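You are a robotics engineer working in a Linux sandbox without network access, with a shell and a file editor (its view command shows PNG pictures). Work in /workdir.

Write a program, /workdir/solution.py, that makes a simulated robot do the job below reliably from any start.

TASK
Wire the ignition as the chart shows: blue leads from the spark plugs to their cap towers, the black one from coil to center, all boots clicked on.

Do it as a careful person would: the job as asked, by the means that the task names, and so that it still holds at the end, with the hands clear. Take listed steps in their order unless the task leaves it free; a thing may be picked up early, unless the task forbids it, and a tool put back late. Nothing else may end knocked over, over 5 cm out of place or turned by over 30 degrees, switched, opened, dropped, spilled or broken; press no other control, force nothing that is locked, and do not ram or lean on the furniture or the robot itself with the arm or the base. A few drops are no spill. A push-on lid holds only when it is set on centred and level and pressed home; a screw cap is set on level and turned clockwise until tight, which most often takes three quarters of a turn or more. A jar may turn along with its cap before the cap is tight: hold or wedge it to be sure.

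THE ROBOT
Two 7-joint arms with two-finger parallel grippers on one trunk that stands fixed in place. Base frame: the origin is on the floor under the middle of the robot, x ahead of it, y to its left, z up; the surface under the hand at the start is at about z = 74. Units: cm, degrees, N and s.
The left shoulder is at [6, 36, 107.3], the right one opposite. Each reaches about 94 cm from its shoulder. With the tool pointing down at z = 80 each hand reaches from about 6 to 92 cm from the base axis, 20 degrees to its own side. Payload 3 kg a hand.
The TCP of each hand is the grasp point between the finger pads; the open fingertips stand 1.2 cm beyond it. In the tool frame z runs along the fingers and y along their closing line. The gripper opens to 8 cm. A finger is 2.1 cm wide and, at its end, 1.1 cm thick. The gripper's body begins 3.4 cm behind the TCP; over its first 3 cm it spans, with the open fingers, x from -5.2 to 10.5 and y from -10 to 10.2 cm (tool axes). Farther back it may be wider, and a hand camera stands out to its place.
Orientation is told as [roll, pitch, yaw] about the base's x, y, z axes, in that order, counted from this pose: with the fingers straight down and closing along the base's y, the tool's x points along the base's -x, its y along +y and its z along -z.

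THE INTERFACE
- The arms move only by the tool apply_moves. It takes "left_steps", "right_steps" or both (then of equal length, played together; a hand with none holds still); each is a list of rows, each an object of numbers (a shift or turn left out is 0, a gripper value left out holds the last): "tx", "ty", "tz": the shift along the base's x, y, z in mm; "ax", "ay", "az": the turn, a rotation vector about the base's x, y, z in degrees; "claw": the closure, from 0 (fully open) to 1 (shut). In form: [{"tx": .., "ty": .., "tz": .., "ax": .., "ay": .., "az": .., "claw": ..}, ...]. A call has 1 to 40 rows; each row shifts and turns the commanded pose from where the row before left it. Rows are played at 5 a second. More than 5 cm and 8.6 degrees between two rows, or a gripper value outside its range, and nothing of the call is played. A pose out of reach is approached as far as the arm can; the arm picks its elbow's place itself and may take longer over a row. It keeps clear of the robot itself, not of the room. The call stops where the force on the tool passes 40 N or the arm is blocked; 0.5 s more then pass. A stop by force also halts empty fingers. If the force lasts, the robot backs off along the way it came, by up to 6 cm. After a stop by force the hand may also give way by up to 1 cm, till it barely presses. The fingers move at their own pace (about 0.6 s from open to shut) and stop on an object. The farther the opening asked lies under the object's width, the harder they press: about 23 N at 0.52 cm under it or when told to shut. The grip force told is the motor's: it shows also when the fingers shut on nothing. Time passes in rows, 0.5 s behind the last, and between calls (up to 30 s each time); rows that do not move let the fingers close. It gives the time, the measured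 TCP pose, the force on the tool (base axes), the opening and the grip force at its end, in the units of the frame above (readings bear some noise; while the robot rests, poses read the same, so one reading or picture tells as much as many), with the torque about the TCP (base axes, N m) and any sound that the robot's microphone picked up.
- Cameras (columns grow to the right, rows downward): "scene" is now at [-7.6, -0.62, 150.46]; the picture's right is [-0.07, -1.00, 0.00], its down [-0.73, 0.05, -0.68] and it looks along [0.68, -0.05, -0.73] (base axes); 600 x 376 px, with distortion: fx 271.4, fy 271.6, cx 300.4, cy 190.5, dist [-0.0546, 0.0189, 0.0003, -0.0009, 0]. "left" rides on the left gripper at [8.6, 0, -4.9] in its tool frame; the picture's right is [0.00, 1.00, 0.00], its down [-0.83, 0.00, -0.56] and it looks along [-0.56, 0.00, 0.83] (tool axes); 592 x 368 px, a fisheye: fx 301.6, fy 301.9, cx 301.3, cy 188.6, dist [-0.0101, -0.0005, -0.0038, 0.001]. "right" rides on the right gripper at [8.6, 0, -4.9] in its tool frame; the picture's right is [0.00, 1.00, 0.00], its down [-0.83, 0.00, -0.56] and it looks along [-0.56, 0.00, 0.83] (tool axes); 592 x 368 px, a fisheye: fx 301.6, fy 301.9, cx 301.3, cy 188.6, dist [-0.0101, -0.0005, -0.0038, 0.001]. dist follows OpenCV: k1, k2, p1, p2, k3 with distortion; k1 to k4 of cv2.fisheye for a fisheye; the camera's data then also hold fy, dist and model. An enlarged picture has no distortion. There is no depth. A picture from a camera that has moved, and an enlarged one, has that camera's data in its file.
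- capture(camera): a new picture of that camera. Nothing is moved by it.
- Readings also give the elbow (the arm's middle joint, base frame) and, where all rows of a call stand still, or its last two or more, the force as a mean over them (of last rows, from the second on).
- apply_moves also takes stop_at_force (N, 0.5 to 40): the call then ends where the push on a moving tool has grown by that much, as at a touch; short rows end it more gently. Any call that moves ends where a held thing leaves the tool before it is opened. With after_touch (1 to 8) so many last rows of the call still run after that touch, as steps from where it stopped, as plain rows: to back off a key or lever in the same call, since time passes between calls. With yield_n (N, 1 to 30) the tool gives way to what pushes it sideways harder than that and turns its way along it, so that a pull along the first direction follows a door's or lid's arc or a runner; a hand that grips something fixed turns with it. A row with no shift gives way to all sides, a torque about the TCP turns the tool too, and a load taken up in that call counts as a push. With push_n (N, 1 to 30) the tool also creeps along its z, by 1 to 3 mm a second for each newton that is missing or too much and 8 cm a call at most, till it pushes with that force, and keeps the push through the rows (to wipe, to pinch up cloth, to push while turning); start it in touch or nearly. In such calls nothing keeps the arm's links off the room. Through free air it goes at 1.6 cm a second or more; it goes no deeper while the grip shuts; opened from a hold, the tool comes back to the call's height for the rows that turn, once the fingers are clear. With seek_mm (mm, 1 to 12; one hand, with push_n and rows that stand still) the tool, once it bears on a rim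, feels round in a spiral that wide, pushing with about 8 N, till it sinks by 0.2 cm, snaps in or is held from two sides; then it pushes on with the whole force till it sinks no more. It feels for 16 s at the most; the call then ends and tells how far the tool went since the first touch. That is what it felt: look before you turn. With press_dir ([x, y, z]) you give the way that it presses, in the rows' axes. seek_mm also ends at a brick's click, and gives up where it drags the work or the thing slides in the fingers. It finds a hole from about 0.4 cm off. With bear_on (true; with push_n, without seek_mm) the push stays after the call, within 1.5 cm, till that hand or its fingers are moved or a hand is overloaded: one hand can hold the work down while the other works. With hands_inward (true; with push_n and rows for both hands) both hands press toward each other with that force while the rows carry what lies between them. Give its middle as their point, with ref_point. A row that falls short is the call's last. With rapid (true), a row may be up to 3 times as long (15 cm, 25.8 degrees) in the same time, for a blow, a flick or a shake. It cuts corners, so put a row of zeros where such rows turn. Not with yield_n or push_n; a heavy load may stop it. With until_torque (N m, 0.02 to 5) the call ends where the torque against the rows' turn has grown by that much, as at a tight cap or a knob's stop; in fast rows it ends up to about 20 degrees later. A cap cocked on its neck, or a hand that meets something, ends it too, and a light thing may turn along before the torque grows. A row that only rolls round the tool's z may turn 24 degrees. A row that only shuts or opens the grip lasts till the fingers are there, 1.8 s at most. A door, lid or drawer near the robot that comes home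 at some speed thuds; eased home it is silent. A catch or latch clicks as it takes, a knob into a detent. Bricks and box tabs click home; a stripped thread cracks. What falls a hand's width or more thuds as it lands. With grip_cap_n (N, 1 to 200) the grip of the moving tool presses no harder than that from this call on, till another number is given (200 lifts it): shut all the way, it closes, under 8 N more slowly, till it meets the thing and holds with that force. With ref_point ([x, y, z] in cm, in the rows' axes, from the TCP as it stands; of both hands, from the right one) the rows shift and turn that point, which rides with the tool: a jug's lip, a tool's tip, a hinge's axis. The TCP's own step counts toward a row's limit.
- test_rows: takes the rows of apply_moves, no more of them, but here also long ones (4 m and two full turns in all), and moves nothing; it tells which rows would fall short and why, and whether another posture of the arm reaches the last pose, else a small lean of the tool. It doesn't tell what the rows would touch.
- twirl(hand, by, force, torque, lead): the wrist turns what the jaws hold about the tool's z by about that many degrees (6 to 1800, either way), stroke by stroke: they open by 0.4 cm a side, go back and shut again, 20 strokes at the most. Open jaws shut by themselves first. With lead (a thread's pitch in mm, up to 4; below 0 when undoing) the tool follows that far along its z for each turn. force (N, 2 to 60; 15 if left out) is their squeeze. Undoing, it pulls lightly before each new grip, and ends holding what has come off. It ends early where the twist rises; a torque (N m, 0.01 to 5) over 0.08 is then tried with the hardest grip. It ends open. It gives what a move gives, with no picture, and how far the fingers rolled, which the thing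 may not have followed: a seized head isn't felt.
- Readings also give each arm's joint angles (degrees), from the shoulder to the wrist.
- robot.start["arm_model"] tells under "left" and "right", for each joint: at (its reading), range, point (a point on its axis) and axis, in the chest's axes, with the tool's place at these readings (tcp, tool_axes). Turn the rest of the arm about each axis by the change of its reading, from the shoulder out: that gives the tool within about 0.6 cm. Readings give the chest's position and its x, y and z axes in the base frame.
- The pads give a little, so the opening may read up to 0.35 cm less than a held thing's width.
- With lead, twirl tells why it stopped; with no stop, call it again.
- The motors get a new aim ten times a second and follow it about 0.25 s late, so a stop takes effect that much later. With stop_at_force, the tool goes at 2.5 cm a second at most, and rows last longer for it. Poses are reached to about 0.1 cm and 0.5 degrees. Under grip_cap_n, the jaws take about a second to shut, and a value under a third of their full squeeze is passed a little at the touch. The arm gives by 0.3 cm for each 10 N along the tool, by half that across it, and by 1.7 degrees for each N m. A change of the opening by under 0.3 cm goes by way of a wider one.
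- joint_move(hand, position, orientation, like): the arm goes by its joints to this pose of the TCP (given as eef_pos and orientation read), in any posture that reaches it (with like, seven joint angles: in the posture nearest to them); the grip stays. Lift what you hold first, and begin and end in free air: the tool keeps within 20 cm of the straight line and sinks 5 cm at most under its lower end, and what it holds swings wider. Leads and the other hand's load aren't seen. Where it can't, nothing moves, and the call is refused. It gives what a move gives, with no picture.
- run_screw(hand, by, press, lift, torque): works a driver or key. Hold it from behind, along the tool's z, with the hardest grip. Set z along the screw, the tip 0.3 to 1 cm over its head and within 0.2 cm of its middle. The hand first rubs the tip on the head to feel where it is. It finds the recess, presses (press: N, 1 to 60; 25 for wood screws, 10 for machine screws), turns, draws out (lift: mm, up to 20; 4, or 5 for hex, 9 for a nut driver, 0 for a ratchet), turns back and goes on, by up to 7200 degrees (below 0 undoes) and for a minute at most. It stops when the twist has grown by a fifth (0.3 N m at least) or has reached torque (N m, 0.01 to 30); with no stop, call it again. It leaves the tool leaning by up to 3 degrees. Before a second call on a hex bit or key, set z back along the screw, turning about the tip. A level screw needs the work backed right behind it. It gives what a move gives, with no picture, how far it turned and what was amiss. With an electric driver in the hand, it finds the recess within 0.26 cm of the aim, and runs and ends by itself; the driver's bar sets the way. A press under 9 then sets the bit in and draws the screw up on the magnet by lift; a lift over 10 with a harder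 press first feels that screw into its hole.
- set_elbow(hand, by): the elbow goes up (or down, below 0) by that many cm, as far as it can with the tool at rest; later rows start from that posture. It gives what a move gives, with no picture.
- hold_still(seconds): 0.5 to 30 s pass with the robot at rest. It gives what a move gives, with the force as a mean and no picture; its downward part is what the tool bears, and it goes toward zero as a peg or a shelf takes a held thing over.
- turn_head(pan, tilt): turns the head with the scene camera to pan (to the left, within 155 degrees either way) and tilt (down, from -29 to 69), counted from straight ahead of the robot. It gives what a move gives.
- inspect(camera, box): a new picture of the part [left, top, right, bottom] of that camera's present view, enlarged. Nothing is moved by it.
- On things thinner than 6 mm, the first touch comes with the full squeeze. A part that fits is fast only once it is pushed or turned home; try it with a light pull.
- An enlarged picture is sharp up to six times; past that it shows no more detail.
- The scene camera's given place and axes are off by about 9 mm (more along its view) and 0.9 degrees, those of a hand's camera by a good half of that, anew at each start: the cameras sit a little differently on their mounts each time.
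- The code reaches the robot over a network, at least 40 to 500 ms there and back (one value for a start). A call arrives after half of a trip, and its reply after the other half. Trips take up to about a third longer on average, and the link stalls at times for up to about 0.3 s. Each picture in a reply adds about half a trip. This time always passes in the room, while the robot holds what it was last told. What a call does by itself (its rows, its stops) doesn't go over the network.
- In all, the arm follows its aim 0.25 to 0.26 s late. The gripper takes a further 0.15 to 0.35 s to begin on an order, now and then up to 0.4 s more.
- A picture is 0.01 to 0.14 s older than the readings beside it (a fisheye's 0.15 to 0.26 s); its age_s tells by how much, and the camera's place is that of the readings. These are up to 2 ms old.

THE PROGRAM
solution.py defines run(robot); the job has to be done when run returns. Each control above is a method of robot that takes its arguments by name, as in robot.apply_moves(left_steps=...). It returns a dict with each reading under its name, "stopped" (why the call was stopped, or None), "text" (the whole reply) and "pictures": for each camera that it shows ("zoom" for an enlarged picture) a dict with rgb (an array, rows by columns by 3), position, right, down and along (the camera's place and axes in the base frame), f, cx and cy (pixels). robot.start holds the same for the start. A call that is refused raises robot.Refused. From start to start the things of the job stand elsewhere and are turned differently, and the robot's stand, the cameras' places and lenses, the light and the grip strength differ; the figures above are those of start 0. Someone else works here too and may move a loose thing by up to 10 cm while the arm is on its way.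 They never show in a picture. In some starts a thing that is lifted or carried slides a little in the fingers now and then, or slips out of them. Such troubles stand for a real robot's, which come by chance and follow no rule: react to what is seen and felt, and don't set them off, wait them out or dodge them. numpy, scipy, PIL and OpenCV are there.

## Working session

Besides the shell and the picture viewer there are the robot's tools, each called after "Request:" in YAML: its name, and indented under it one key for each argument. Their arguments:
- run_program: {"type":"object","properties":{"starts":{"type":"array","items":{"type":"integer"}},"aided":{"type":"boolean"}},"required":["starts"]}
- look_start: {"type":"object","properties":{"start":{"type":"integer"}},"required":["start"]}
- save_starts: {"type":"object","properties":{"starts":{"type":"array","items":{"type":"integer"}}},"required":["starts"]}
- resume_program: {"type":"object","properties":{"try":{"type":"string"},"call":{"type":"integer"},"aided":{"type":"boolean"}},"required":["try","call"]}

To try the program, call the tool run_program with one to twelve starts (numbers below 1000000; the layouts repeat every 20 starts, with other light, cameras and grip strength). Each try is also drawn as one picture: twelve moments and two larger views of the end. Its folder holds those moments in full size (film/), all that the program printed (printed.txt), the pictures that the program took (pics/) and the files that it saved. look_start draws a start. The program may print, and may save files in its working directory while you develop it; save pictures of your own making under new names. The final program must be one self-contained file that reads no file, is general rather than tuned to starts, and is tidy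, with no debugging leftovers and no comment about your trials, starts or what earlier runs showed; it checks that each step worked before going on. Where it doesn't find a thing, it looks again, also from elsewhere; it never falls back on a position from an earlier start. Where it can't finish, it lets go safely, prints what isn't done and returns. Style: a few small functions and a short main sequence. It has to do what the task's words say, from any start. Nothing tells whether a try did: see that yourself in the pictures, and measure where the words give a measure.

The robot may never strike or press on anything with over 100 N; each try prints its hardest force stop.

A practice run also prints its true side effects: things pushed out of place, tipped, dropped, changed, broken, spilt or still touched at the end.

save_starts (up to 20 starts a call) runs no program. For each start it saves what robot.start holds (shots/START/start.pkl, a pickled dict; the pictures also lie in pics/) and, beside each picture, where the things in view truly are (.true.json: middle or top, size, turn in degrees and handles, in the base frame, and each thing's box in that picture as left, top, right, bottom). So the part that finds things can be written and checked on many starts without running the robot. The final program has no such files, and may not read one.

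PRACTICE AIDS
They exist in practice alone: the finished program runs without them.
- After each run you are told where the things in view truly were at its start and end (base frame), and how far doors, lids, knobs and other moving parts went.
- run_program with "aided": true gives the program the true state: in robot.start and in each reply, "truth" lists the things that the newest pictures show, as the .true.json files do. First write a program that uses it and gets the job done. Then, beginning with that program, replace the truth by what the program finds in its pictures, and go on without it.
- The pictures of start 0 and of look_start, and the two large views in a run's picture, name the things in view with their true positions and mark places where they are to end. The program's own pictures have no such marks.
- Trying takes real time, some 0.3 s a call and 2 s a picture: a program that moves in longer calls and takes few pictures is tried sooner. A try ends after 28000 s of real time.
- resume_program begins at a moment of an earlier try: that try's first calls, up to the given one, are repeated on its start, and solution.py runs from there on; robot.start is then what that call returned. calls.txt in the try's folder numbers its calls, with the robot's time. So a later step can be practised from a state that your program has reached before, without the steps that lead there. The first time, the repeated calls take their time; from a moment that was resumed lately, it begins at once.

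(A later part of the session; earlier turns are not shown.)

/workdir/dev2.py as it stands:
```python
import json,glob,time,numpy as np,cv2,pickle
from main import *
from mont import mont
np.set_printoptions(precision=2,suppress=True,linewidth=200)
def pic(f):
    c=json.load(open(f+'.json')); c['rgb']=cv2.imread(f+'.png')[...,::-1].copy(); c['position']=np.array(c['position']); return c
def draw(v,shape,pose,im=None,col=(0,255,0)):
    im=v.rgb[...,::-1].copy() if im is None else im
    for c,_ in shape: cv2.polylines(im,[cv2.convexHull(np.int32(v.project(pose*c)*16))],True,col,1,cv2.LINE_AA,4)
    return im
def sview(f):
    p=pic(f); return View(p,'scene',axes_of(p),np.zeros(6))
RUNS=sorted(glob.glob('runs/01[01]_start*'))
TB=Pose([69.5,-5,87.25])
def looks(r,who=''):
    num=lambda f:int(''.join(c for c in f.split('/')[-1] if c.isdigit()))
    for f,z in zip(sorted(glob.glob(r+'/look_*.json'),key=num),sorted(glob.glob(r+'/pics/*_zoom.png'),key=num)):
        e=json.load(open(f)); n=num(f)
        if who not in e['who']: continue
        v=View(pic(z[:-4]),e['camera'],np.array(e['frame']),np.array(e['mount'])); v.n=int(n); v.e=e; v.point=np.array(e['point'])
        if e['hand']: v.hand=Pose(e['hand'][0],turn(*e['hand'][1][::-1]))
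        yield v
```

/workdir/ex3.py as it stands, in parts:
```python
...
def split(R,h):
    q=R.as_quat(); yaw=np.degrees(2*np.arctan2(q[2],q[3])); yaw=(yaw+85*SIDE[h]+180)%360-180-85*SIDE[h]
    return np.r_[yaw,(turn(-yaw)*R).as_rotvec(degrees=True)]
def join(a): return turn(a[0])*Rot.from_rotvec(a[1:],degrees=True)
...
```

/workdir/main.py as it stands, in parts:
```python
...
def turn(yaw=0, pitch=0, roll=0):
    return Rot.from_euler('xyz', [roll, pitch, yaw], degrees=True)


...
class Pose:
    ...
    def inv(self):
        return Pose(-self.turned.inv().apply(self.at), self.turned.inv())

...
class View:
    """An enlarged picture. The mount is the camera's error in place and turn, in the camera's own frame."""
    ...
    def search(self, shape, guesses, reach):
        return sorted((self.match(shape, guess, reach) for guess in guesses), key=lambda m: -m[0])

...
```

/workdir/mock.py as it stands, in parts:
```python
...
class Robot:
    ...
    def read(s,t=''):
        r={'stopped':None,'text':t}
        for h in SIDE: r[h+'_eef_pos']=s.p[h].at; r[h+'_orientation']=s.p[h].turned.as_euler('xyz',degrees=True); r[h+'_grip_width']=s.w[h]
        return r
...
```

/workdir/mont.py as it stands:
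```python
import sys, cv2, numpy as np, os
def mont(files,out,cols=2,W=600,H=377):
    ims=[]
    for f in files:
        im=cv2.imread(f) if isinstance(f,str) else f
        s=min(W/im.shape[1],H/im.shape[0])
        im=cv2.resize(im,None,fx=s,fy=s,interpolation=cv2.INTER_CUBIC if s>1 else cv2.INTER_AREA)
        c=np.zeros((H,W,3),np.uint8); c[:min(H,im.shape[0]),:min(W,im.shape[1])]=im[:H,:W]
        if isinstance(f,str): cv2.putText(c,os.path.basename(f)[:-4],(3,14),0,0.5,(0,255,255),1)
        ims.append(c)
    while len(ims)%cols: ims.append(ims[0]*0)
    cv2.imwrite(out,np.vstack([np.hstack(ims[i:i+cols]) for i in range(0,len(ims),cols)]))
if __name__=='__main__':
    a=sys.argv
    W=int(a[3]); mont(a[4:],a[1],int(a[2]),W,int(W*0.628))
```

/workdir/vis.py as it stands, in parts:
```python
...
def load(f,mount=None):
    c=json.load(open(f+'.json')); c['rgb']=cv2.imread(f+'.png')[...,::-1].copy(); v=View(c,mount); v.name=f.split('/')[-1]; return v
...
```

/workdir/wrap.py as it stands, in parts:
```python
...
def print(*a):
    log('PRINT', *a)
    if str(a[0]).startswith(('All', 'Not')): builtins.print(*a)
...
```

View /workdir/m.jpg

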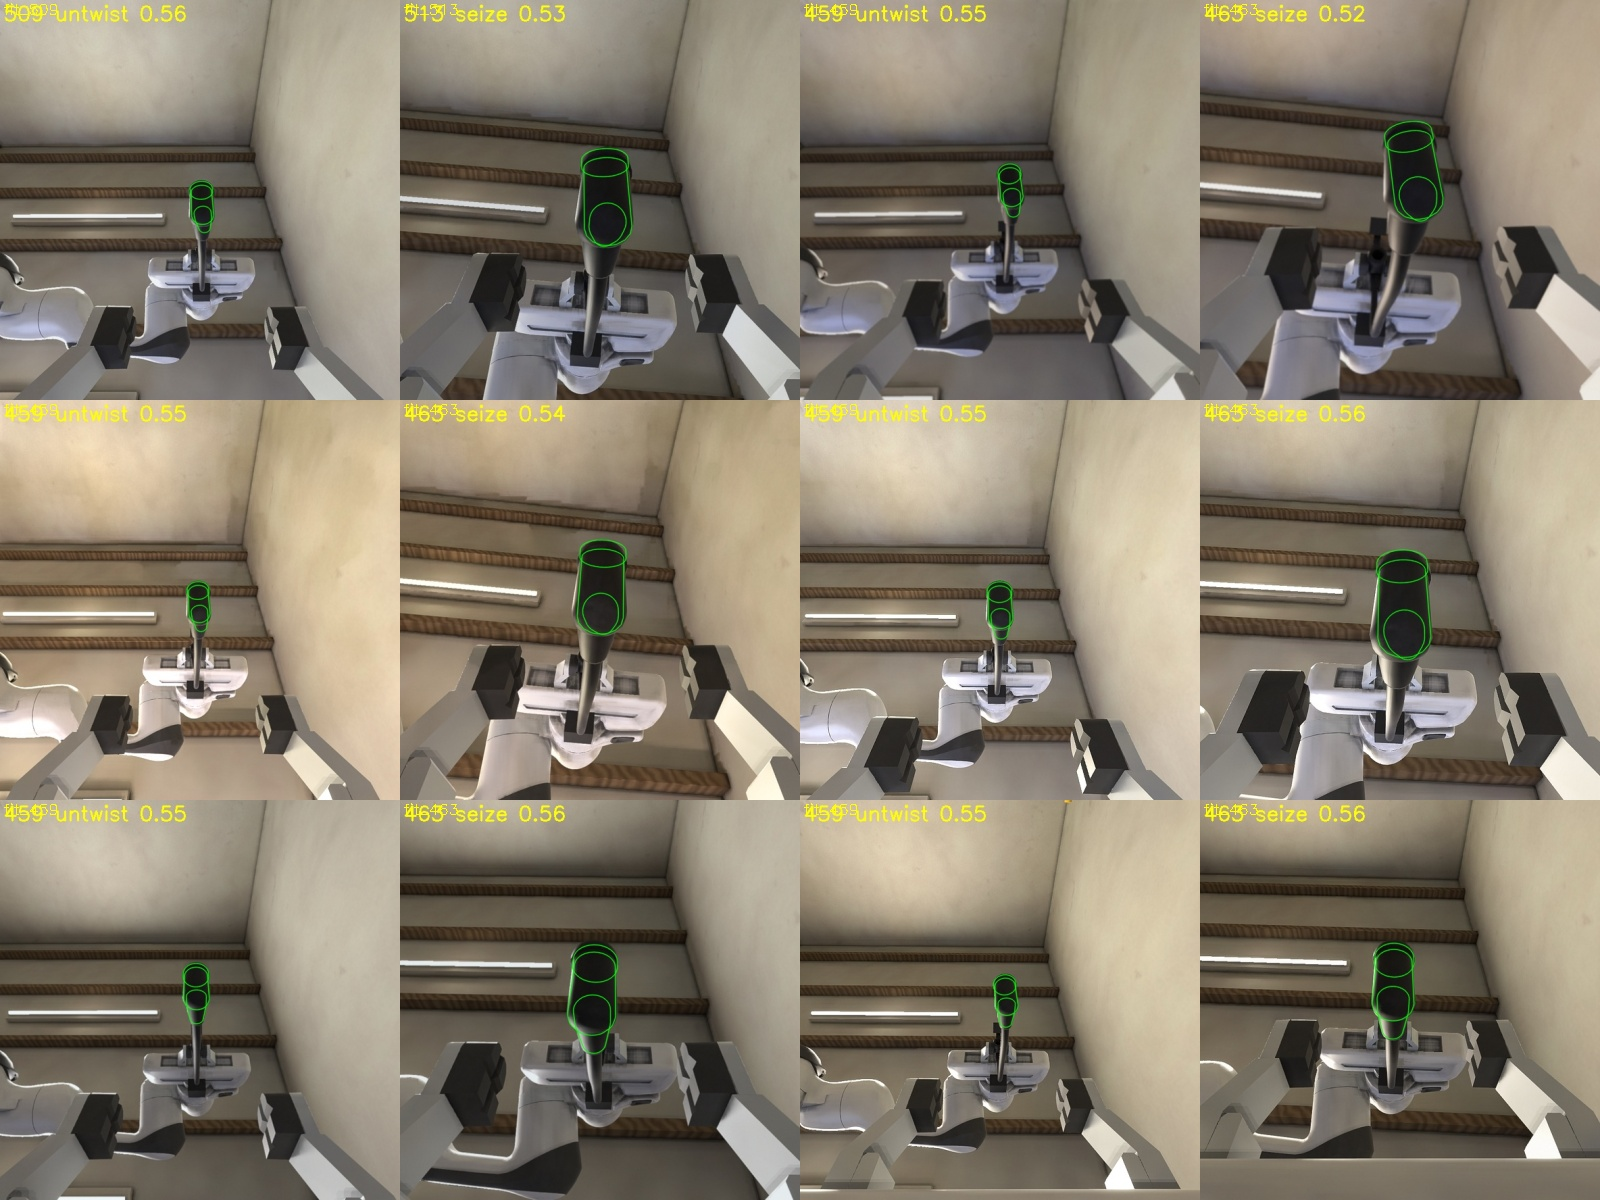

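```bash
cd /workdir && cat > t19.py <<'E'
from dev2 import *
import re,sys
f=lambda t:np.array(t.split(),float)
def logged(L,n):
    m=re.search(r'FIT %d (\S+) .*?score (\S+) \[(.*?)\] \[(.*?)\] vs guess \[(.*?)\] \[(.*?)\]'%n,L)
    b=Pose(f(m[3]),turn(*f(m[4])[::-1])); return b,b*Pose(f(m[5]),Rot.from_rotvec(f(m[6]),degrees=True)).inv(),float(m[2])
def build(r):
    L=open(r+'/out.txt').read(); coil=int(re.search(r'#(\d+)',L.split('LEAD coil')[1])[1]) if 'LEAD coil' in L else 1e9
    num=lambda f:int(''.join(c for c in f.split('/')[-1] if c.isdigit()))
    out=[];prev=None
    for j,z in zip(sorted(glob.glob(r+'/look_*.json'),key=num),sorted(glob.glob(r+'/pics/*_zoom.png'),key=num)):
        e=json.load(open(j)); e['n']=num(j); e['z']=z[:-4]
        if e['who'].startswith('seize<catch') and prev['who'].startswith('untwist'):
            b1,exp,s1=logged(L,prev['n']); b2,g,s2=logged(L,e['n'])
            tr=[t for t in e['truth'] if 'boot' in t['name'] and np.linalg.norm(t['centre']-b2.at)<5]
            out.append(dict(r=r,n=e['n'],black=e['n']>coil,a=prev,b=e,b1=b1,b2=b2,exp=exp,tr=tr[0] if tr else None))
        prev=e
    return out
def view(e): return View(pic(e['z']),e['camera'],np.array(e['frame']),np.array(e['mount']))
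if __name__=='__main__':
    D=[d for r in sorted(glob.glob('runs/02[012]_start*')) for d in build(r)]
    for d in D:
        for k in 'ab': d[k].pop('truth')
    pickle.dump(D,open('pairs.pkl','wb')); print(len(D),sum(d['black'] for d in D),sum(d['tr'] is not None for d in D))
E
python3 t19.py; cat > t20.py <<'E'
from t19 import *
D=pickle.load(open('pairs.pkl','rb'))
C=np.array([.6,0,-.9])
def err(d,b):
    t=d['tr']; return np.r_[C-b.inv()*np.array(t['centre']), np.degrees(np.arccos(b.turned.apply(Z)[2]))-t['tilt']]
def cross(va,vb,pa,pb):
    ra,rb=pa-va.eye,pb-vb.eye
    k=np.linalg.lstsq(np.c_[ra,-rb],vb.eye-va.eye,rcond=None)[0]
    return vb.eye+k[1]*rb
if __name__=='__main__':
    E0=[];E1=[]
    for d in D:
        va,vb=view(d['a']),view(d['b']); P=np.array([0,0,-.9])
        p=cross(va,vb,d['b1']*P,d['b2']*P); b=d['b2']+(p-d['b2']*P)
        if d['tr']: E0.append(err(d,d['b2'])); E1.append(err(d,b))
        if d['black']: print(d['r'][5:],d['n'],d['exp'].inv()*(d['b2']*P)-P,d['exp'].inv()*p-P)
    for E in E0,E1: print(np.percentile(E,[2,10,50,90,98],axis=0))
E
python3 t20.py
```

```text
314 55 163
020_start2 1201 [ 1.28 -0.2  -2.13] [ 0.61 -0.4  -1.58]
020_start2 1267 [-0.08  0.06 -0.36] [-0.55 -0.    0.17]
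020_start3 875 [ 0.74  0.23 -0.58] [-0.37  0.13  0.75]
020_start4 729 [1.81 0.1  2.01] [1.44 0.11 2.32]
020_start5 765 [0.39 0.09 0.  ] [ 0.44  0.09 -0.06]
020_start5 791 [ 0.87  0.5  -1.69] [ 0.21  0.57 -1.11]
020_start9 1020 [ 1.87 -0.34 -1.5 ] [ 1.06 -0.55 -0.63]
020_start9 1043 [ 4.38 -1.16 -4.25] [ 3.12  0.64 -0.22]
020_start9 1056 [ 7.62  1.22 -1.49] [4.   1.88 0.87]
020_start9 1079 [ 0.31 -0.1  -0.85] [-0.43 -0.15 -0.06]
021_start12 885 [ 1.99 -0.23 -1.39] [ 1.42 -0.27 -0.69]
021_start12 921 [ 3.99  1.04 -0.46] [ 3.92  1.05 -0.37]
021_start12 983 [-0.6   0.23  0.23] [ 0.27  0.26 -0.94]
021_start12 1037 [ 8.7   1.11 -3.55] [ 4.69  1.73 -0.99]
021_start12 1063 [-1.42 -0.13 -2.03] [-1.78 -0.17 -1.61]
021_start12 1147 [-0.11 -0.62  0.27] [-0.51 -0.52  0.46]
021_start12 1173 [ 1.8  -1.49 -2.96] [ 1.64 -1.52 -2.85]
021_start15 854 [-1.77 -0.69  1.75] [-2.3  -0.73  2.76]
021_start15 880 [ 2.14 -0.25 -0.81] [1.25 0.79 1.54]
021_start15 906 [ 2.45 -0.79 -2.17] [1.11 0.31 0.37]
021_start15 920 [ 1.71 -0.29 -0.23] [1.2  0.03 0.6 ]
021_start15 1008 [-0.27  0.14 -0.01] [-0.45  0.07  0.13]
021_start17 929 [ 1.7  -0.4  -2.12] [ 0.58 -0.67 -1.25]
021_start17 955 [ 1.45 -0.13 -0.37] [ 0.78 -0.19  0.39]
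021_start19 777 [ 1.86 -0.43 -2.09] [ 0.71 -0.73 -0.92]
021_start19 811 [-0.82 -0.08  0.03] [-1.02 -0.13  0.3 ]
021_start20 807 [ 0.07  0.15 -0.07] [-0.63  0.16  0.76]
021_start21 803 [-0.54  1.08 -0.48] [-1.29  0.87  0.33]
021_start21 829 [ 1.17  1.6  -3.73] [-0.15  0.48 -0.12]
021_start21 843 [ 1.45  1.22 -3.69] [-0.22  0.49 -0.18]
021_start21 857 [ 1.48  1.22 -4.05] [-0.44  0.39  0.09]
021_start21 871 [ 0.91  0.86 -2.12] [ 0.13  0.63 -0.37]
021_start21 897 [ 0.61  0.85 -0.52] [ 0.4   0.87 -0.31]
022_start22 513 [ 0.76  0.12 -0.57] [-1.35  0.04  2.15]
022_start22 567 [ 1.1   0.05 -1.87] [ 0.25  0.03 -1.2 ]
022_start22 621 [ 1.07 -0.37 -1.89] [ 0.18 -0.3  -1.15]
022_start22 675 [ 5.11 -0.02 -2.04] [ 4.7   0.06 -1.76]
022_start23 586 [ 0.85  0.26 -0.36] [-0.5   0.24  1.23]
022_start23 620 [ 1.28  0.07 -2.03] [ 0.01  0.23 -0.67]
022_start23 649 [ 1.28  0.23 -2.34] [ 0.18  0.32 -1.39]
022_start23 678 [ 1.08  0.16 -1.89] [ 0.33  0.22 -1.26]
022_start24 464 [0.46 0.85 0.01] [0.27 0.86 0.33]
022_start25 463 [ 0.73  0.57 -0.8 ] [-0.79  0.25  1.36]
022_start25 497 [ 0.98  0.32 -2.06] [-0.08  0.51 -0.89]
022_start26 492 [ 0.52  0.4  -0.17] [-0.43  0.38  0.82]
022_start27 463 [ 0.86  0.19 -0.35] [-1.56  0.05  2.63]
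022_start27 492 [ 0.37  0.19 -1.5 ] [-0.64  0.2  -0.56]
022_start27 521 [ 1.85  0.06 -2.84] [ 0.65  0.06 -1.8 ]
022_start27 547 [ 1.44 -0.14 -2.49] [ 0.57 -0.17 -1.84]
022_start28 463 [0.09 0.38 0.4 ] [-0.37  0.39  0.85]
022_start29 463 [ 0.81  0.08 -0.15] [0.19 0.05 0.51]
022_start29 517 [ 0.95  0.49 -1.72] [ 0.11  0.51 -0.94]
022_start29 571 [ 1.03  0.42 -1.95] [ 0.52  0.41 -1.52]
022_start30 463 [-0.39  0.09  0.27] [-1.    0.13  0.85]
022_start31 463 [0.35 0.21 0.13] [0.2  0.21 0.26]
[[  0.01  -0.11  -0.86 -13.9 ]
 [  0.04  -0.05  -0.43  -5.08]
 [  0.18   0.03  -0.15  -0.31]
 [  0.52   0.12  -0.01   0.98]
 [  1.1    0.2    0.05   2.73]]
[[ -0.75  -0.13  -0.79 -13.9 ]
 [ -0.2   -0.07  -0.21  -5.08]
 [  0.02   0.02  -0.01  -0.31]
 [  0.22   0.13   0.3    0.98]
 [  0.82   0.19   0.71   2.73]]
```

```bash
cd /workdir && cat -n main.py | sed -n 1,380p
```

```text
     1	"""Wires the ignition as its chart shows.
     2	
     3	One hand lifts a lead by a boot, the other catches the boot that hangs below, and each clicks its boot on.
     4	Lengths are in cm, angles in degrees. A boot's frame lies in its elbow: the cable leaves along x, the mouth faces -z.
     5	"""
     6	from collections import namedtuple
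     7	from contextlib import suppress
     8	from itertools import islice
     9	
    10	import cv2
    11	import numpy as np
    12	from scipy.ndimage import map_coordinates
    13	from scipy.optimize import least_squares, linear_sum_assignment, minimize
    14	from scipy.spatial.transform import Rotation as Rot
    15	
    16	X, Y, Z = np.eye(3)
    17	TABLE = 74
    18	WORK_AREA = np.array([62, 0, TABLE])
    19	SIDE = {'left': 1, 'right': -1}
    20	HAND = {1: 'left', -1: 'right'}
    21	LENGTH = {'blue': 35, 'black': 30}
    22	OPEN, WIDE, AJAR, SHUT = 0, .3, .66, 1
    23	MID_YAW = -55
    24	GOOD_FIT = .4
    25	
    26	End = namedtuple('End', 'hand seat')
    27	Lead = namedtuple('Lead', 'name colour first second waiting route')
    28	
    29	
    30	class Trouble(Exception):
    31	    """A step that did not work."""
    32	
    33	
    34	# Geometry
    35	
    36	def turn(yaw=0, pitch=0, roll=0):
    37	    return Rot.from_euler('xyz', [roll, pitch, yaw], degrees=True)
    38	
    39	
    40	def bearing(vector):
    41	    return np.degrees(np.arctan2(vector[1], vector[0]))
    42	
    43	
    44	class Pose:
    45	    def __init__(self, at=0 * X, turned=turn()):
    46	        self.at, self.turned = np.array(at, float), turned
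    47	
    48	    def __mul__(self, other):
    49	        if isinstance(other, Pose):
    50	            return Pose(self * other.at, self.turned * other.turned)
    51	        return self.at + self.turned.apply(other)
    52	
    53	    def __add__(self, shift):
    54	        return Pose(self.at + shift, self.turned)
    55	
    56	    def inv(self):
    57	        return Pose(-self.turned.inv().apply(self.at), self.turned.inv())
    58	
    59	    def yaw(self):
    60	        return bearing(self.turned.apply(X))
    61	
    62	    def raised(self, height):
    63	        return self + max(height - self.at[2], 0) * Z
    64	
    65	    def gap(self, other):
    66	        return np.linalg.norm(self.at - other.at), np.degrees((self.turned.inv() * other.turned).magnitude())
    67	
    68	
    69	def wrist(hand, turned):
    70	    """A turn as a yaw, counted round the way that this hand's wrist goes, and a lean."""
    71	    lowest = MID_YAW * SIDE[hand] - 180
    72	    yaw = (2 * bearing(turned.as_quat()[[3, 2]]) - lowest) % 360 + lowest
    73	    return np.r_[yaw, (turn(-yaw) * turned).as_rotvec(degrees=True)]
    74	
    75	
    76	def within_reach(hand, pose):
    77	    """The pose, drawn back from the other arm's side and towards the shoulder as far as a hand that points down needs it."""
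    78	    pose += SIDE[hand] * max(-14 - SIDE[hand] * pose.at[1], 0) * Y
    79	    out = (pose.at - [6, 36 * SIDE[hand], 0]) * [1, 1, 0]
    80	    radius = 7 + np.sqrt(72 ** 2 - (pose.at[2] - 86) ** 2)
    81	    return pose + out * min(radius / np.linalg.norm(out) - 1, 0)
    82	
    83	
    84	def rows(hand, start, end, count):
    85	    angles = np.linspace(wrist(hand, start.turned), wrist(hand, end.turned), count + 1)
    86	    turns = [turn(a[0]) * Rot.from_rotvec(a[1:], degrees=True) for a in angles]
    87	    steps = [np.r_[10 * (end.at - start.at) / count, (b * a.inv()).as_rotvec(degrees=True)] for a, b in zip(turns, turns[1:])]
    88	    return [dict(zip(('tx', 'ty', 'tz', 'ax', 'ay', 'az'), step.tolist())) for step in steps]
    89	
    90	
    91	# The shapes of the parts, as convex pieces with a shade. The board's frame lies amid the tips of the cap's towers.
    92	
    93	def lathe(*profile):
    94	    """Points on a body of revolution, from (height, radius) pairs."""
    95	    a = np.linspace(0, 2 * np.pi, 32, endpoint=False)
    96	    return np.vstack([np.c_[r * np.cos(a), r * np.sin(a), h + 0 * a] for h, r in profile])
    97	
    98	
    99	def placed(parts):
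   100	    return [(cloud + offset, shade) for shape, offset in parts for cloud, shade in shape]
   101	
   102	
   103	BOOT = [(lathe((-2.6, .98), (-2.24, .98)), 220),
   104	        (lathe((-2.24, .89), (.27, .89), (.5, .82), (.7, .63), (.83, .35), (.87, .08)), 220),
   105	        (lathe((0, .7), (.8, .7), (2.3, .5), (2.4, .38))[:, ::-1], 220)]
   106	STUD = [(lathe((-2, .5), (-.85, .5), (-.73, .42)), 20), (lathe((-.73, .3), (-.27, .315), (0, .22)), 220)]
   107	PLUG = [(lathe((-2.15, .75), (-1.9, .75)), 220)] + STUD
   108	TOWER = [(lathe((-2.9, .89), (-2.1, .89), (-2, .82)), 220)] + STUD
   109	RING = [turn(150 - 60 * i).apply(5 * X) for i in range(6)]
   110	ROW = [np.array([-14, 11.5 - 4.6 * i, -5.1]) for i in range(6)]
   111	CENTRE, COIL, MID_ROW = 1.9 * Z, np.array([1, -14.5, .7]), np.mean(ROW, 0)
   112	TIPS = [(TOWER, p) for p in RING + [CENTRE]] + [(PLUG, p) for p in ROW] + [(TOWER, COIL)]
   113	PARTS = [([(lathe((-6.5, 6.5), (-4, 6.5)), 20)] + placed(TIPS[:7]), 0 * X),
   114	         (placed((PLUG, p - MID_ROW) for p in ROW), MID_ROW),
   115	         ([(lathe((-12.6, 2.5), (-4.4, 2.5)), 20)] + TOWER, COIL)]
   116	BOARD = placed(PARTS)
   117	SEATED = .85 * Z
   118	GRASP = Pose(-.5 * Z, turn(0, -7))
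   119	
   120	
   121	# Seeing
   122	
   123	def edges(image):
   124	    """Edge directions, doubled so that it does not matter which side is the brighter."""
   125	    down, right = np.gradient(cv2.GaussianBlur(np.log(np.float32(image) + 25), (0, 0), 1), axis=(0, 1))
   126	    slope = np.atleast_3d(right + 1j * down)
   127	    size = np.linalg.norm(slope, axis=2)
   128	    field = (slope ** 2).sum(2) / (size + 1e-4) / (size + .05)
   129	    return np.float32(np.dstack([field.real, field.imag]))
   130	
   131	
   132	def axes_of(picture):
   133	    return np.array([picture[k] for k in ('right', 'down', 'along')])
   134	
   135	
   136	class View:
   137	    """An enlarged picture. The mount is the camera's error in place and turn, in the camera's own frame."""
   138	
   139	    def __init__(self, picture, camera, frame, mount):
   140	        self.picture, self.camera, self.frame, self.rgb = picture, camera, frame, picture['rgb']
   141	        self.f, self.centre = picture['f'], np.array([picture['cx'], picture['cy']])
   142	        self.edges = edges(self.rgb)
   143	        self.correct(mount)
   144	
   145	    def correct(self, mount):
   146	        self.axes = Rot.from_rotvec(mount[3:] @ self.frame, degrees=True).apply(axes_of(self.picture))
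   147	        self.eye = self.picture['position'] + mount[:3] @ self.frame
   148	
   149	    def project(self, points):
   150	        seen = (points - self.eye) @ self.axes.T
   151	        return seen[..., :2] / np.maximum(seen[..., 2:], .1) * self.f + self.centre
   152	
   153	    def ray(self, pixel):
   154	        ray = np.r_[(pixel - self.centre) / self.f, 1] @ self.axes
   155	        return ray / np.linalg.norm(ray)
   156	
   157	    def scale(self, point):
   158	        return self.f / np.linalg.norm(point - self.eye)
   159	
   160	    def shows(self, point):
   161	        return (abs(self.project(point) / self.rgb.shape[1::-1] - .5) < .45).all()
   162	
   163	    def mask(self, colour, blur=.1):
   164	        r, g, b = np.float32(cv2.GaussianBlur(self.rgb, (0, 0), .8)).transpose(2, 0, 1) + 3
   165	        chosen = {'blue': (b > 1.5 * r) & (b > 1.2 * g),
   166	                  'orange': (r > 1.9 * b) & (r < 2 * g) & (r > 1.3 * g),
   167	                  'black': np.maximum(r, b) < .55 * np.median(g)}[colour]
   168	        return cv2.GaussianBlur(np.float32(chosen), (0, 0), blur, borderType=cv2.BORDER_CONSTANT)
   169	
   170	    def share(self, colour, point):
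   171	        """How much of the picture round that point has the colour."""
   172	        return cv2.getRectSubPix(self.mask(colour, .4 * self.scale(point)), (1, 1), self.project(point)).item()
   173	
   174	    def blobs(self, colour, size, height):
   175	        """Places at that height where the colour is thick for its size, the nearest to the robot first."""
   176	        thick = np.uint8(self.mask(colour, size * self.scale(WORK_AREA)) > .72)
   177	        rays = [self.ray(pixel) for pixel in cv2.connectedComponentsWithStats(thick)[3][1:]]
   178	        return sorted((self.eye + ray * (height - self.eye[2]) / ray[2] for ray in rays if ray[2] < 0), key=lambda p: p[0])
   179	
   180	    def cables(self, colour, middle):
   181	        """Poses on the table round that point, turned either way along a cable that lies straight and on its own."""
   182	        grid = middle + np.mgrid[-20:20:.25, -24:24:.25, 1:2].reshape(3, -1).T
   183	        points = grid[map_coordinates(self.mask(colour), self.project(grid).T[::-1], order=0) > .5]
   184	        for point in points[::8]:
   185	            near = points[np.linalg.norm(points - point, axis=1) < 4]
   186	            (across, along), axes = np.linalg.eigh(np.cov(near[:, :2].T, bias=True))
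   187	            if across < .2 and along > 4:
   188	                yield from (Pose(near.mean(0) + .4 * Z, turn(bearing(way * axes[:, 1]))) for way in (1, -1))
   189	
   190	    def match(self, shape, pose, reach):
   191	        """Slides the shape's outline over the picture: the best score, and the pose so shifted."""
   192	        pieces = [self.project(pose * cloud) for cloud, _ in shape]
   193	        corner = np.floor(np.vstack(pieces).min(0)) - 5
   194	        size = np.int32(np.vstack(pieces).max(0) - corner + 6)
   195	        if size.max() > 900:
   196	            return 0, pose
   197	        drawn = np.zeros(4 * size[::-1], np.uint8)
   198	        for pixels, (_, shade) in zip(pieces, shape):
   199	            cv2.fillConvexPoly(drawn, cv2.convexHull(np.int32((pixels - corner) * 4 + 2)), shade)
   200	        pattern, pad = edges(cv2.resize(drawn, size, interpolation=cv2.INTER_AREA)), int(reach * self.scale(pose.at)) + 2
   201	        window = cv2.warpAffine(self.edges, np.c_[np.eye(2), pad - corner], size + 2 * pad)
   202	        scores = cv2.matchTemplate(window, pattern, cv2.TM_CCORR) / np.linalg.norm(pattern, axis=2).sum()
   203	        _, best, _, (u, v) = cv2.minMaxLoc(scores[1:-1, 1:-1])
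   204	        fine = [(a - c) / (2 * min(a - 2 * b + c, -1e-9)) for a, b, c in (scores[v + 1, u:u + 3], scores[v:v + 3, u + 1])]
   205	        pixel = self.project(pose.at) + [u, v] + np.clip(fine, -1, 1) + 1 - pad
   206	        return best, Pose(self.eye + self.ray(pixel) * np.linalg.norm(pose.at - self.eye), pose.turned)
   207	
   208	    def search(self, shape, guesses, reach):
   209	        return sorted((self.match(shape, guess, reach) for guess in guesses), key=lambda m: -m[0])
   210	
   211	    def refine(self, boot, stiffness):
   212	        """Varies a boot's distance and, against the stiffness, its turn till its outline fits best."""
   213	        def trial(x):
   214	            turned = boot.turned * Rot.from_rotvec(10 * x[1:], degrees=True)
   215	            return self.match(BOOT, Pose(boot.at + .04 * x[0] * (boot.at - self.eye), turned), .5)
   216	
   217	        return trial(minimize(lambda x: stiffness * x[1:] @ x[1:] - trial(x)[0], np.zeros(4), method='Nelder-Mead',
   218	                              options=dict(initial_simplex=np.eye(5, 4) - .2, xatol=.05, maxfev=150)).x)
   219	
   220	    def boot(self, guesses, reach, colour=None, stiffness=.002):
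   221	        """The pose of the boot that lies near one of the guesses, or None."""
   222	        likely = (b for _, b in self.search(BOOT, guesses, reach) if not colour or self.share(colour, b * -Z) > .5)
   223	        score, boot = max((self.refine(b, stiffness) for b in islice(likely, 3)), key=lambda m: m[0], default=(0, None))
   224	        return boot if score > GOOD_FIT else None
   225	
   226	
   227	def spot_board(view):
   228	    guesses = [Pose(cap + 4.2 * Z, turn(yaw)) for cap in view.blobs('orange', 2, TABLE + 9)[:3] for yaw in range(-30, 31, 2)]
   229	    return next((board for score, board in view.search(BOARD, guesses, 4) if score > .1), None)
   230	
   231	
   232	def adjust(views, board, mounts, parts, reach):
   233	    """Finds the parts in all views, then solves for the board's pose and the cameras' mounts together."""
   234	    seen = [(view, offset, *view.match(shape, board * Pose(offset), reach))
   235	            for view in views for shape, offset in parts if view.shows(board * offset)]
   236	    seen = [(view, offset, view.project(found.at), score / view.scale(found.at)) for view, offset, score, found in seen]
   237	
   238	    def misfit(x):
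   239	        mounts.update(zip(mounts, x[4:].reshape(-1, 6)))
   240	        for view in views:
   241	            view.correct(mounts[view.camera])
   242	        return np.concatenate([(view.project(x[:3] + turn(x[3]).apply(offset)) - pixel) * weight / (.04 * reach)
   243	                               for view, offset, pixel, weight in seen] + [x[4:] / 1.5])
   244	
   245	    x = least_squares(misfit, np.concatenate([board.at, [board.yaw()], *mounts.values()]), loss='cauchy').x
   246	    return Pose(x[:3], turn(x[3])), np.median(abs(misfit(x)))
   247	
   248	
   249	def read_chart(view, board):
   250	    """The plugs (0 is the left one) of the cap's towers, clockwise from tower 1, by matching the discs' digits."""
   251	    discs = []
   252	    for outline in cv2.findContours(np.uint8(view.mask('blue') > .5), cv2.RETR_EXTERNAL, cv2.CHAIN_APPROX_NONE)[0]:
   253	        centre, radius = cv2.minEnclosingCircle(outline)
   254	        if radius > 1.1 * view.scale(board * (20 * X)) and cv2.contourArea(cv2.convexHull(outline)) > 2.2 * radius ** 2:
   255	            digit = cv2.resize(cv2.getRectSubPix(view.rgb[..., 0], (int(1.4 * radius),) * 2, centre), (28, 28))
   256	            ray = view.ray(np.array(centre))
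   257	            discs.append((-ray[1:] / ray[0], digit))
   258	    if len(discs) != 12:
   259	        return None
   260	    discs.sort(key=lambda disc: disc[0][1])
   261	    middle = np.mean([place for place, _ in discs[:6]], 0)
   262	    ring, row = sorted(discs[:6], key=lambda d: bearing(d[0] - middle)), sorted(discs[6:], key=lambda d: d[0][0])
   263	    alike = np.array([[cv2.matchTemplate(a, b[3:-3, 4:-4], cv2.TM_CCOEFF_NORMED).max() for _, b in row] for _, a in ring])
   264	    towers, plugs = linear_sum_assignment(-alike)
   265	    return np.roll(plugs, -plugs.argmin()) if alike[towers, plugs].min() > .6 else None
   266	
   267	
   268	# The robot
   269	
   270	class Cell:
   271	    """The robot and what it knows: the board, the cameras' mounts, each hand's grip on a boot, a half fitted lead."""
   272	
   273	    def __init__(self, robot):
   274	        self.robot, self.now = robot, robot.start
   275	        self.mounts = {camera: np.zeros(6) for camera in ('scene', *SIDE)}
   276	        self.board, self.grips, self.half_fitted = None, {}, False
   277	
   278	    def pose(self, hand):
   279	        return Pose(self.now[hand + '_eef_pos'], turn(*self.now[hand + '_orientation'][::-1]))
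   280	
   281	    def boot(self, hand):
   282	        return self.pose(hand) * self.grips[hand].inv()
   283	
   284	    def upright(self, hand):
   285	        return turn(wrist(hand, self.pose(hand).turned)[0])
   286	
   287	    def skew(self, hand):
   288	        """The roll, pitch and yaw of the boot in the fingers."""
   289	        return self.grips[hand].turned.inv().as_euler('xyz', degrees=True)
   290	
   291	    def holding(self, hand, boot):
   292	        """The hand's pose for that pose of its boot, which keeps the roll that it has in the fingers."""
   293	        return boot * Pose(turned=turn(roll=self.skew(hand)[0])) * self.grips[hand]
   294	
   295	    def flaw(self, hand):
   296	        """Over 1 where the grip is no good for pushing the boot on."""
   297	        shift, angle = self.grips[hand].gap(GRASP)
   298	        return max(shift / 1.4, angle / 25, abs(self.now[hand + '_grip_width'] - 1.8) / .35)
   299	
   300	    def heard(self, sound):
   301	        return any(line.startswith('heard') and sound in line for line in self.now['text'].splitlines())
   302	
   303	    def do(self, control, **arguments):
   304	        try:
   305	            self.now = getattr(self.robot, control)(**arguments)
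   306	        except self.robot.Refused as refusal:
   307	            raise Trouble(refusal)
   308	        lost = [hand for hand in self.grips if self.now[hand + '_grip_width'] < .25]
   309	        for hand in lost:
   310	            del self.grips[hand]
   311	        if self.half_fitted and self.heard('pop'):
   312	            self.half_fitted = False
   313	            raise Trouble('a boot came off its terminal')
   314	        if lost:
   315	            raise Trouble(f'the {lost[0]} hand lost its boot')
   316	
   317	    def play(self, steps, **options):
   318	        self.do('apply_moves', **{hand + '_steps': some for hand, some in steps.items()}, **options)
   319	
   320	    def move(self, paths, step=3, **options):
   321	        """Takes one hand or both through lists of poses."""
   322	        at, steps = {hand: self.pose(hand) for hand in paths}, {hand: [] for hand in paths}
   323	        for poses in zip(*paths.values()):
   324	            to = dict(zip(paths, poses))
   325	            count = 1 + int(max(max(at[h].gap(to[h])[0] / step, np.linalg.norm(wrist(h, at[h].turned) - wrist(h, to[h].turned)) / 8.2)
   326	                                for h in paths))
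   327	            steps, at = {hand: steps[hand] + rows(hand, at[hand], to[hand], count) for hand in paths}, to
   328	        for i in range(0, max(map(len, steps.values())), 40):
   329	            self.play({hand: steps[hand][i:i + 40] for hand in paths}, **options)
   330	            if self.now['stopped'] or 'out of reach' in self.now['text']:
   331	                break
   332	        if max(self.pose(hand).gap(at[hand])[0] for hand in paths) > (1 if self.now['stopped'] else 2.5):
   333	            raise Trouble(self.now['stopped'] or 'a hand fell short of its aim')
   334	
   335	    def carry(self, paths, step=2.5):
   336	        """Takes the held boots through lists of poses."""
   337	        self.move({hand: [self.holding(hand, boot) for boot in path] for hand, path in paths.items()}, step)
   338	
   339	    def lift(self):
   340	        self.move({hand: [self.pose(hand).raised(TABLE + 23)] for hand in self.grips}, 1.5)
   341	
   342	    def draw_up(self, hand):
   343	        """Raises what the hand has just shut on a little, and lets go of it if it does not come along."""
   344	        try:
   345	            self.move({hand: [self.pose(hand) + 3 * Z]}, 1, stop_at_force=15)
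   346	        except Trouble:
   347	            self.release(hand, AJAR)
   348	            raise
   349	
   350	    def release(self, hand, claw):
   351	        self.grips.pop(hand, None)
   352	        self.play({hand: [{'claw': claw}]})
   353	
   354	    def park(self, hand):
   355	        """Opens the hand, draws it back along its fingers and takes it home, to a posture that suits the next move."""
   356	        now, home = self.pose(hand), Pose([52, 34 * SIDE[hand], 105])
   357	        if now.gap(home)[0] > 1:
   358	            self.release(hand, min(AJAR, max(1 - self.now[hand + '_grip_width'] / 8, 0)))
   359	            clear = within_reach(hand, Pose(now * (15 * Z), self.upright(hand)).raised(100))
   360	            self.move({hand: [now * Pose(6 * Z), clear] * int(now.at[2] < 110) + [home]}, 4)
   361	            self.do('joint_move', hand=hand, position=home.at.tolist(), orientation=[0, 0, 0], like=[2, -12, 0, 135, 0, 56, 2])
   362	
   363	    def park_empty(self):
   364	        """Parks the empty hands. A hand that reaches over to the other side makes way first."""
   365	        for hand in sorted(SIDE, key=lambda hand: SIDE[hand] * self.pose(hand).at[1]):
   366	            if hand in self.grips:
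   367	                self.move({hand: [within_reach(hand, self.pose(hand))]})
   368	            else:
   369	                self.park(hand)
   370	
   371	    def look(self, camera, point, half):
   372	        """A view of what lies within half of the point."""
   373	        self.do('hold_still', seconds=.5)
   374	        whole = self.robot.capture(camera=camera)['pictures'][camera]
   375	        seen, size = axes_of(whole) @ (point - whole['position']), np.array(whole['rgb'].shape[1::-1])
   376	        distance = np.linalg.norm(seen)
   377	        depth = seen[2] if camera == 'scene' else distance * np.sinc(np.arccos(seen[2] / distance) / np.pi)
   378	        pixel = np.clip(whole['f'] * seen[:2] / depth + [whole['cx'], whole['cy']], 0, size)
   379	        box = np.clip(pixel + whole['f'] * np.arctan(half / distance) * np.array([[-1], [1]]), 0, size)
   380	        zoom = self.robot.inspect(camera=camera, box=np.int32(box).ravel().tolist())['pictures']['zoom']
```

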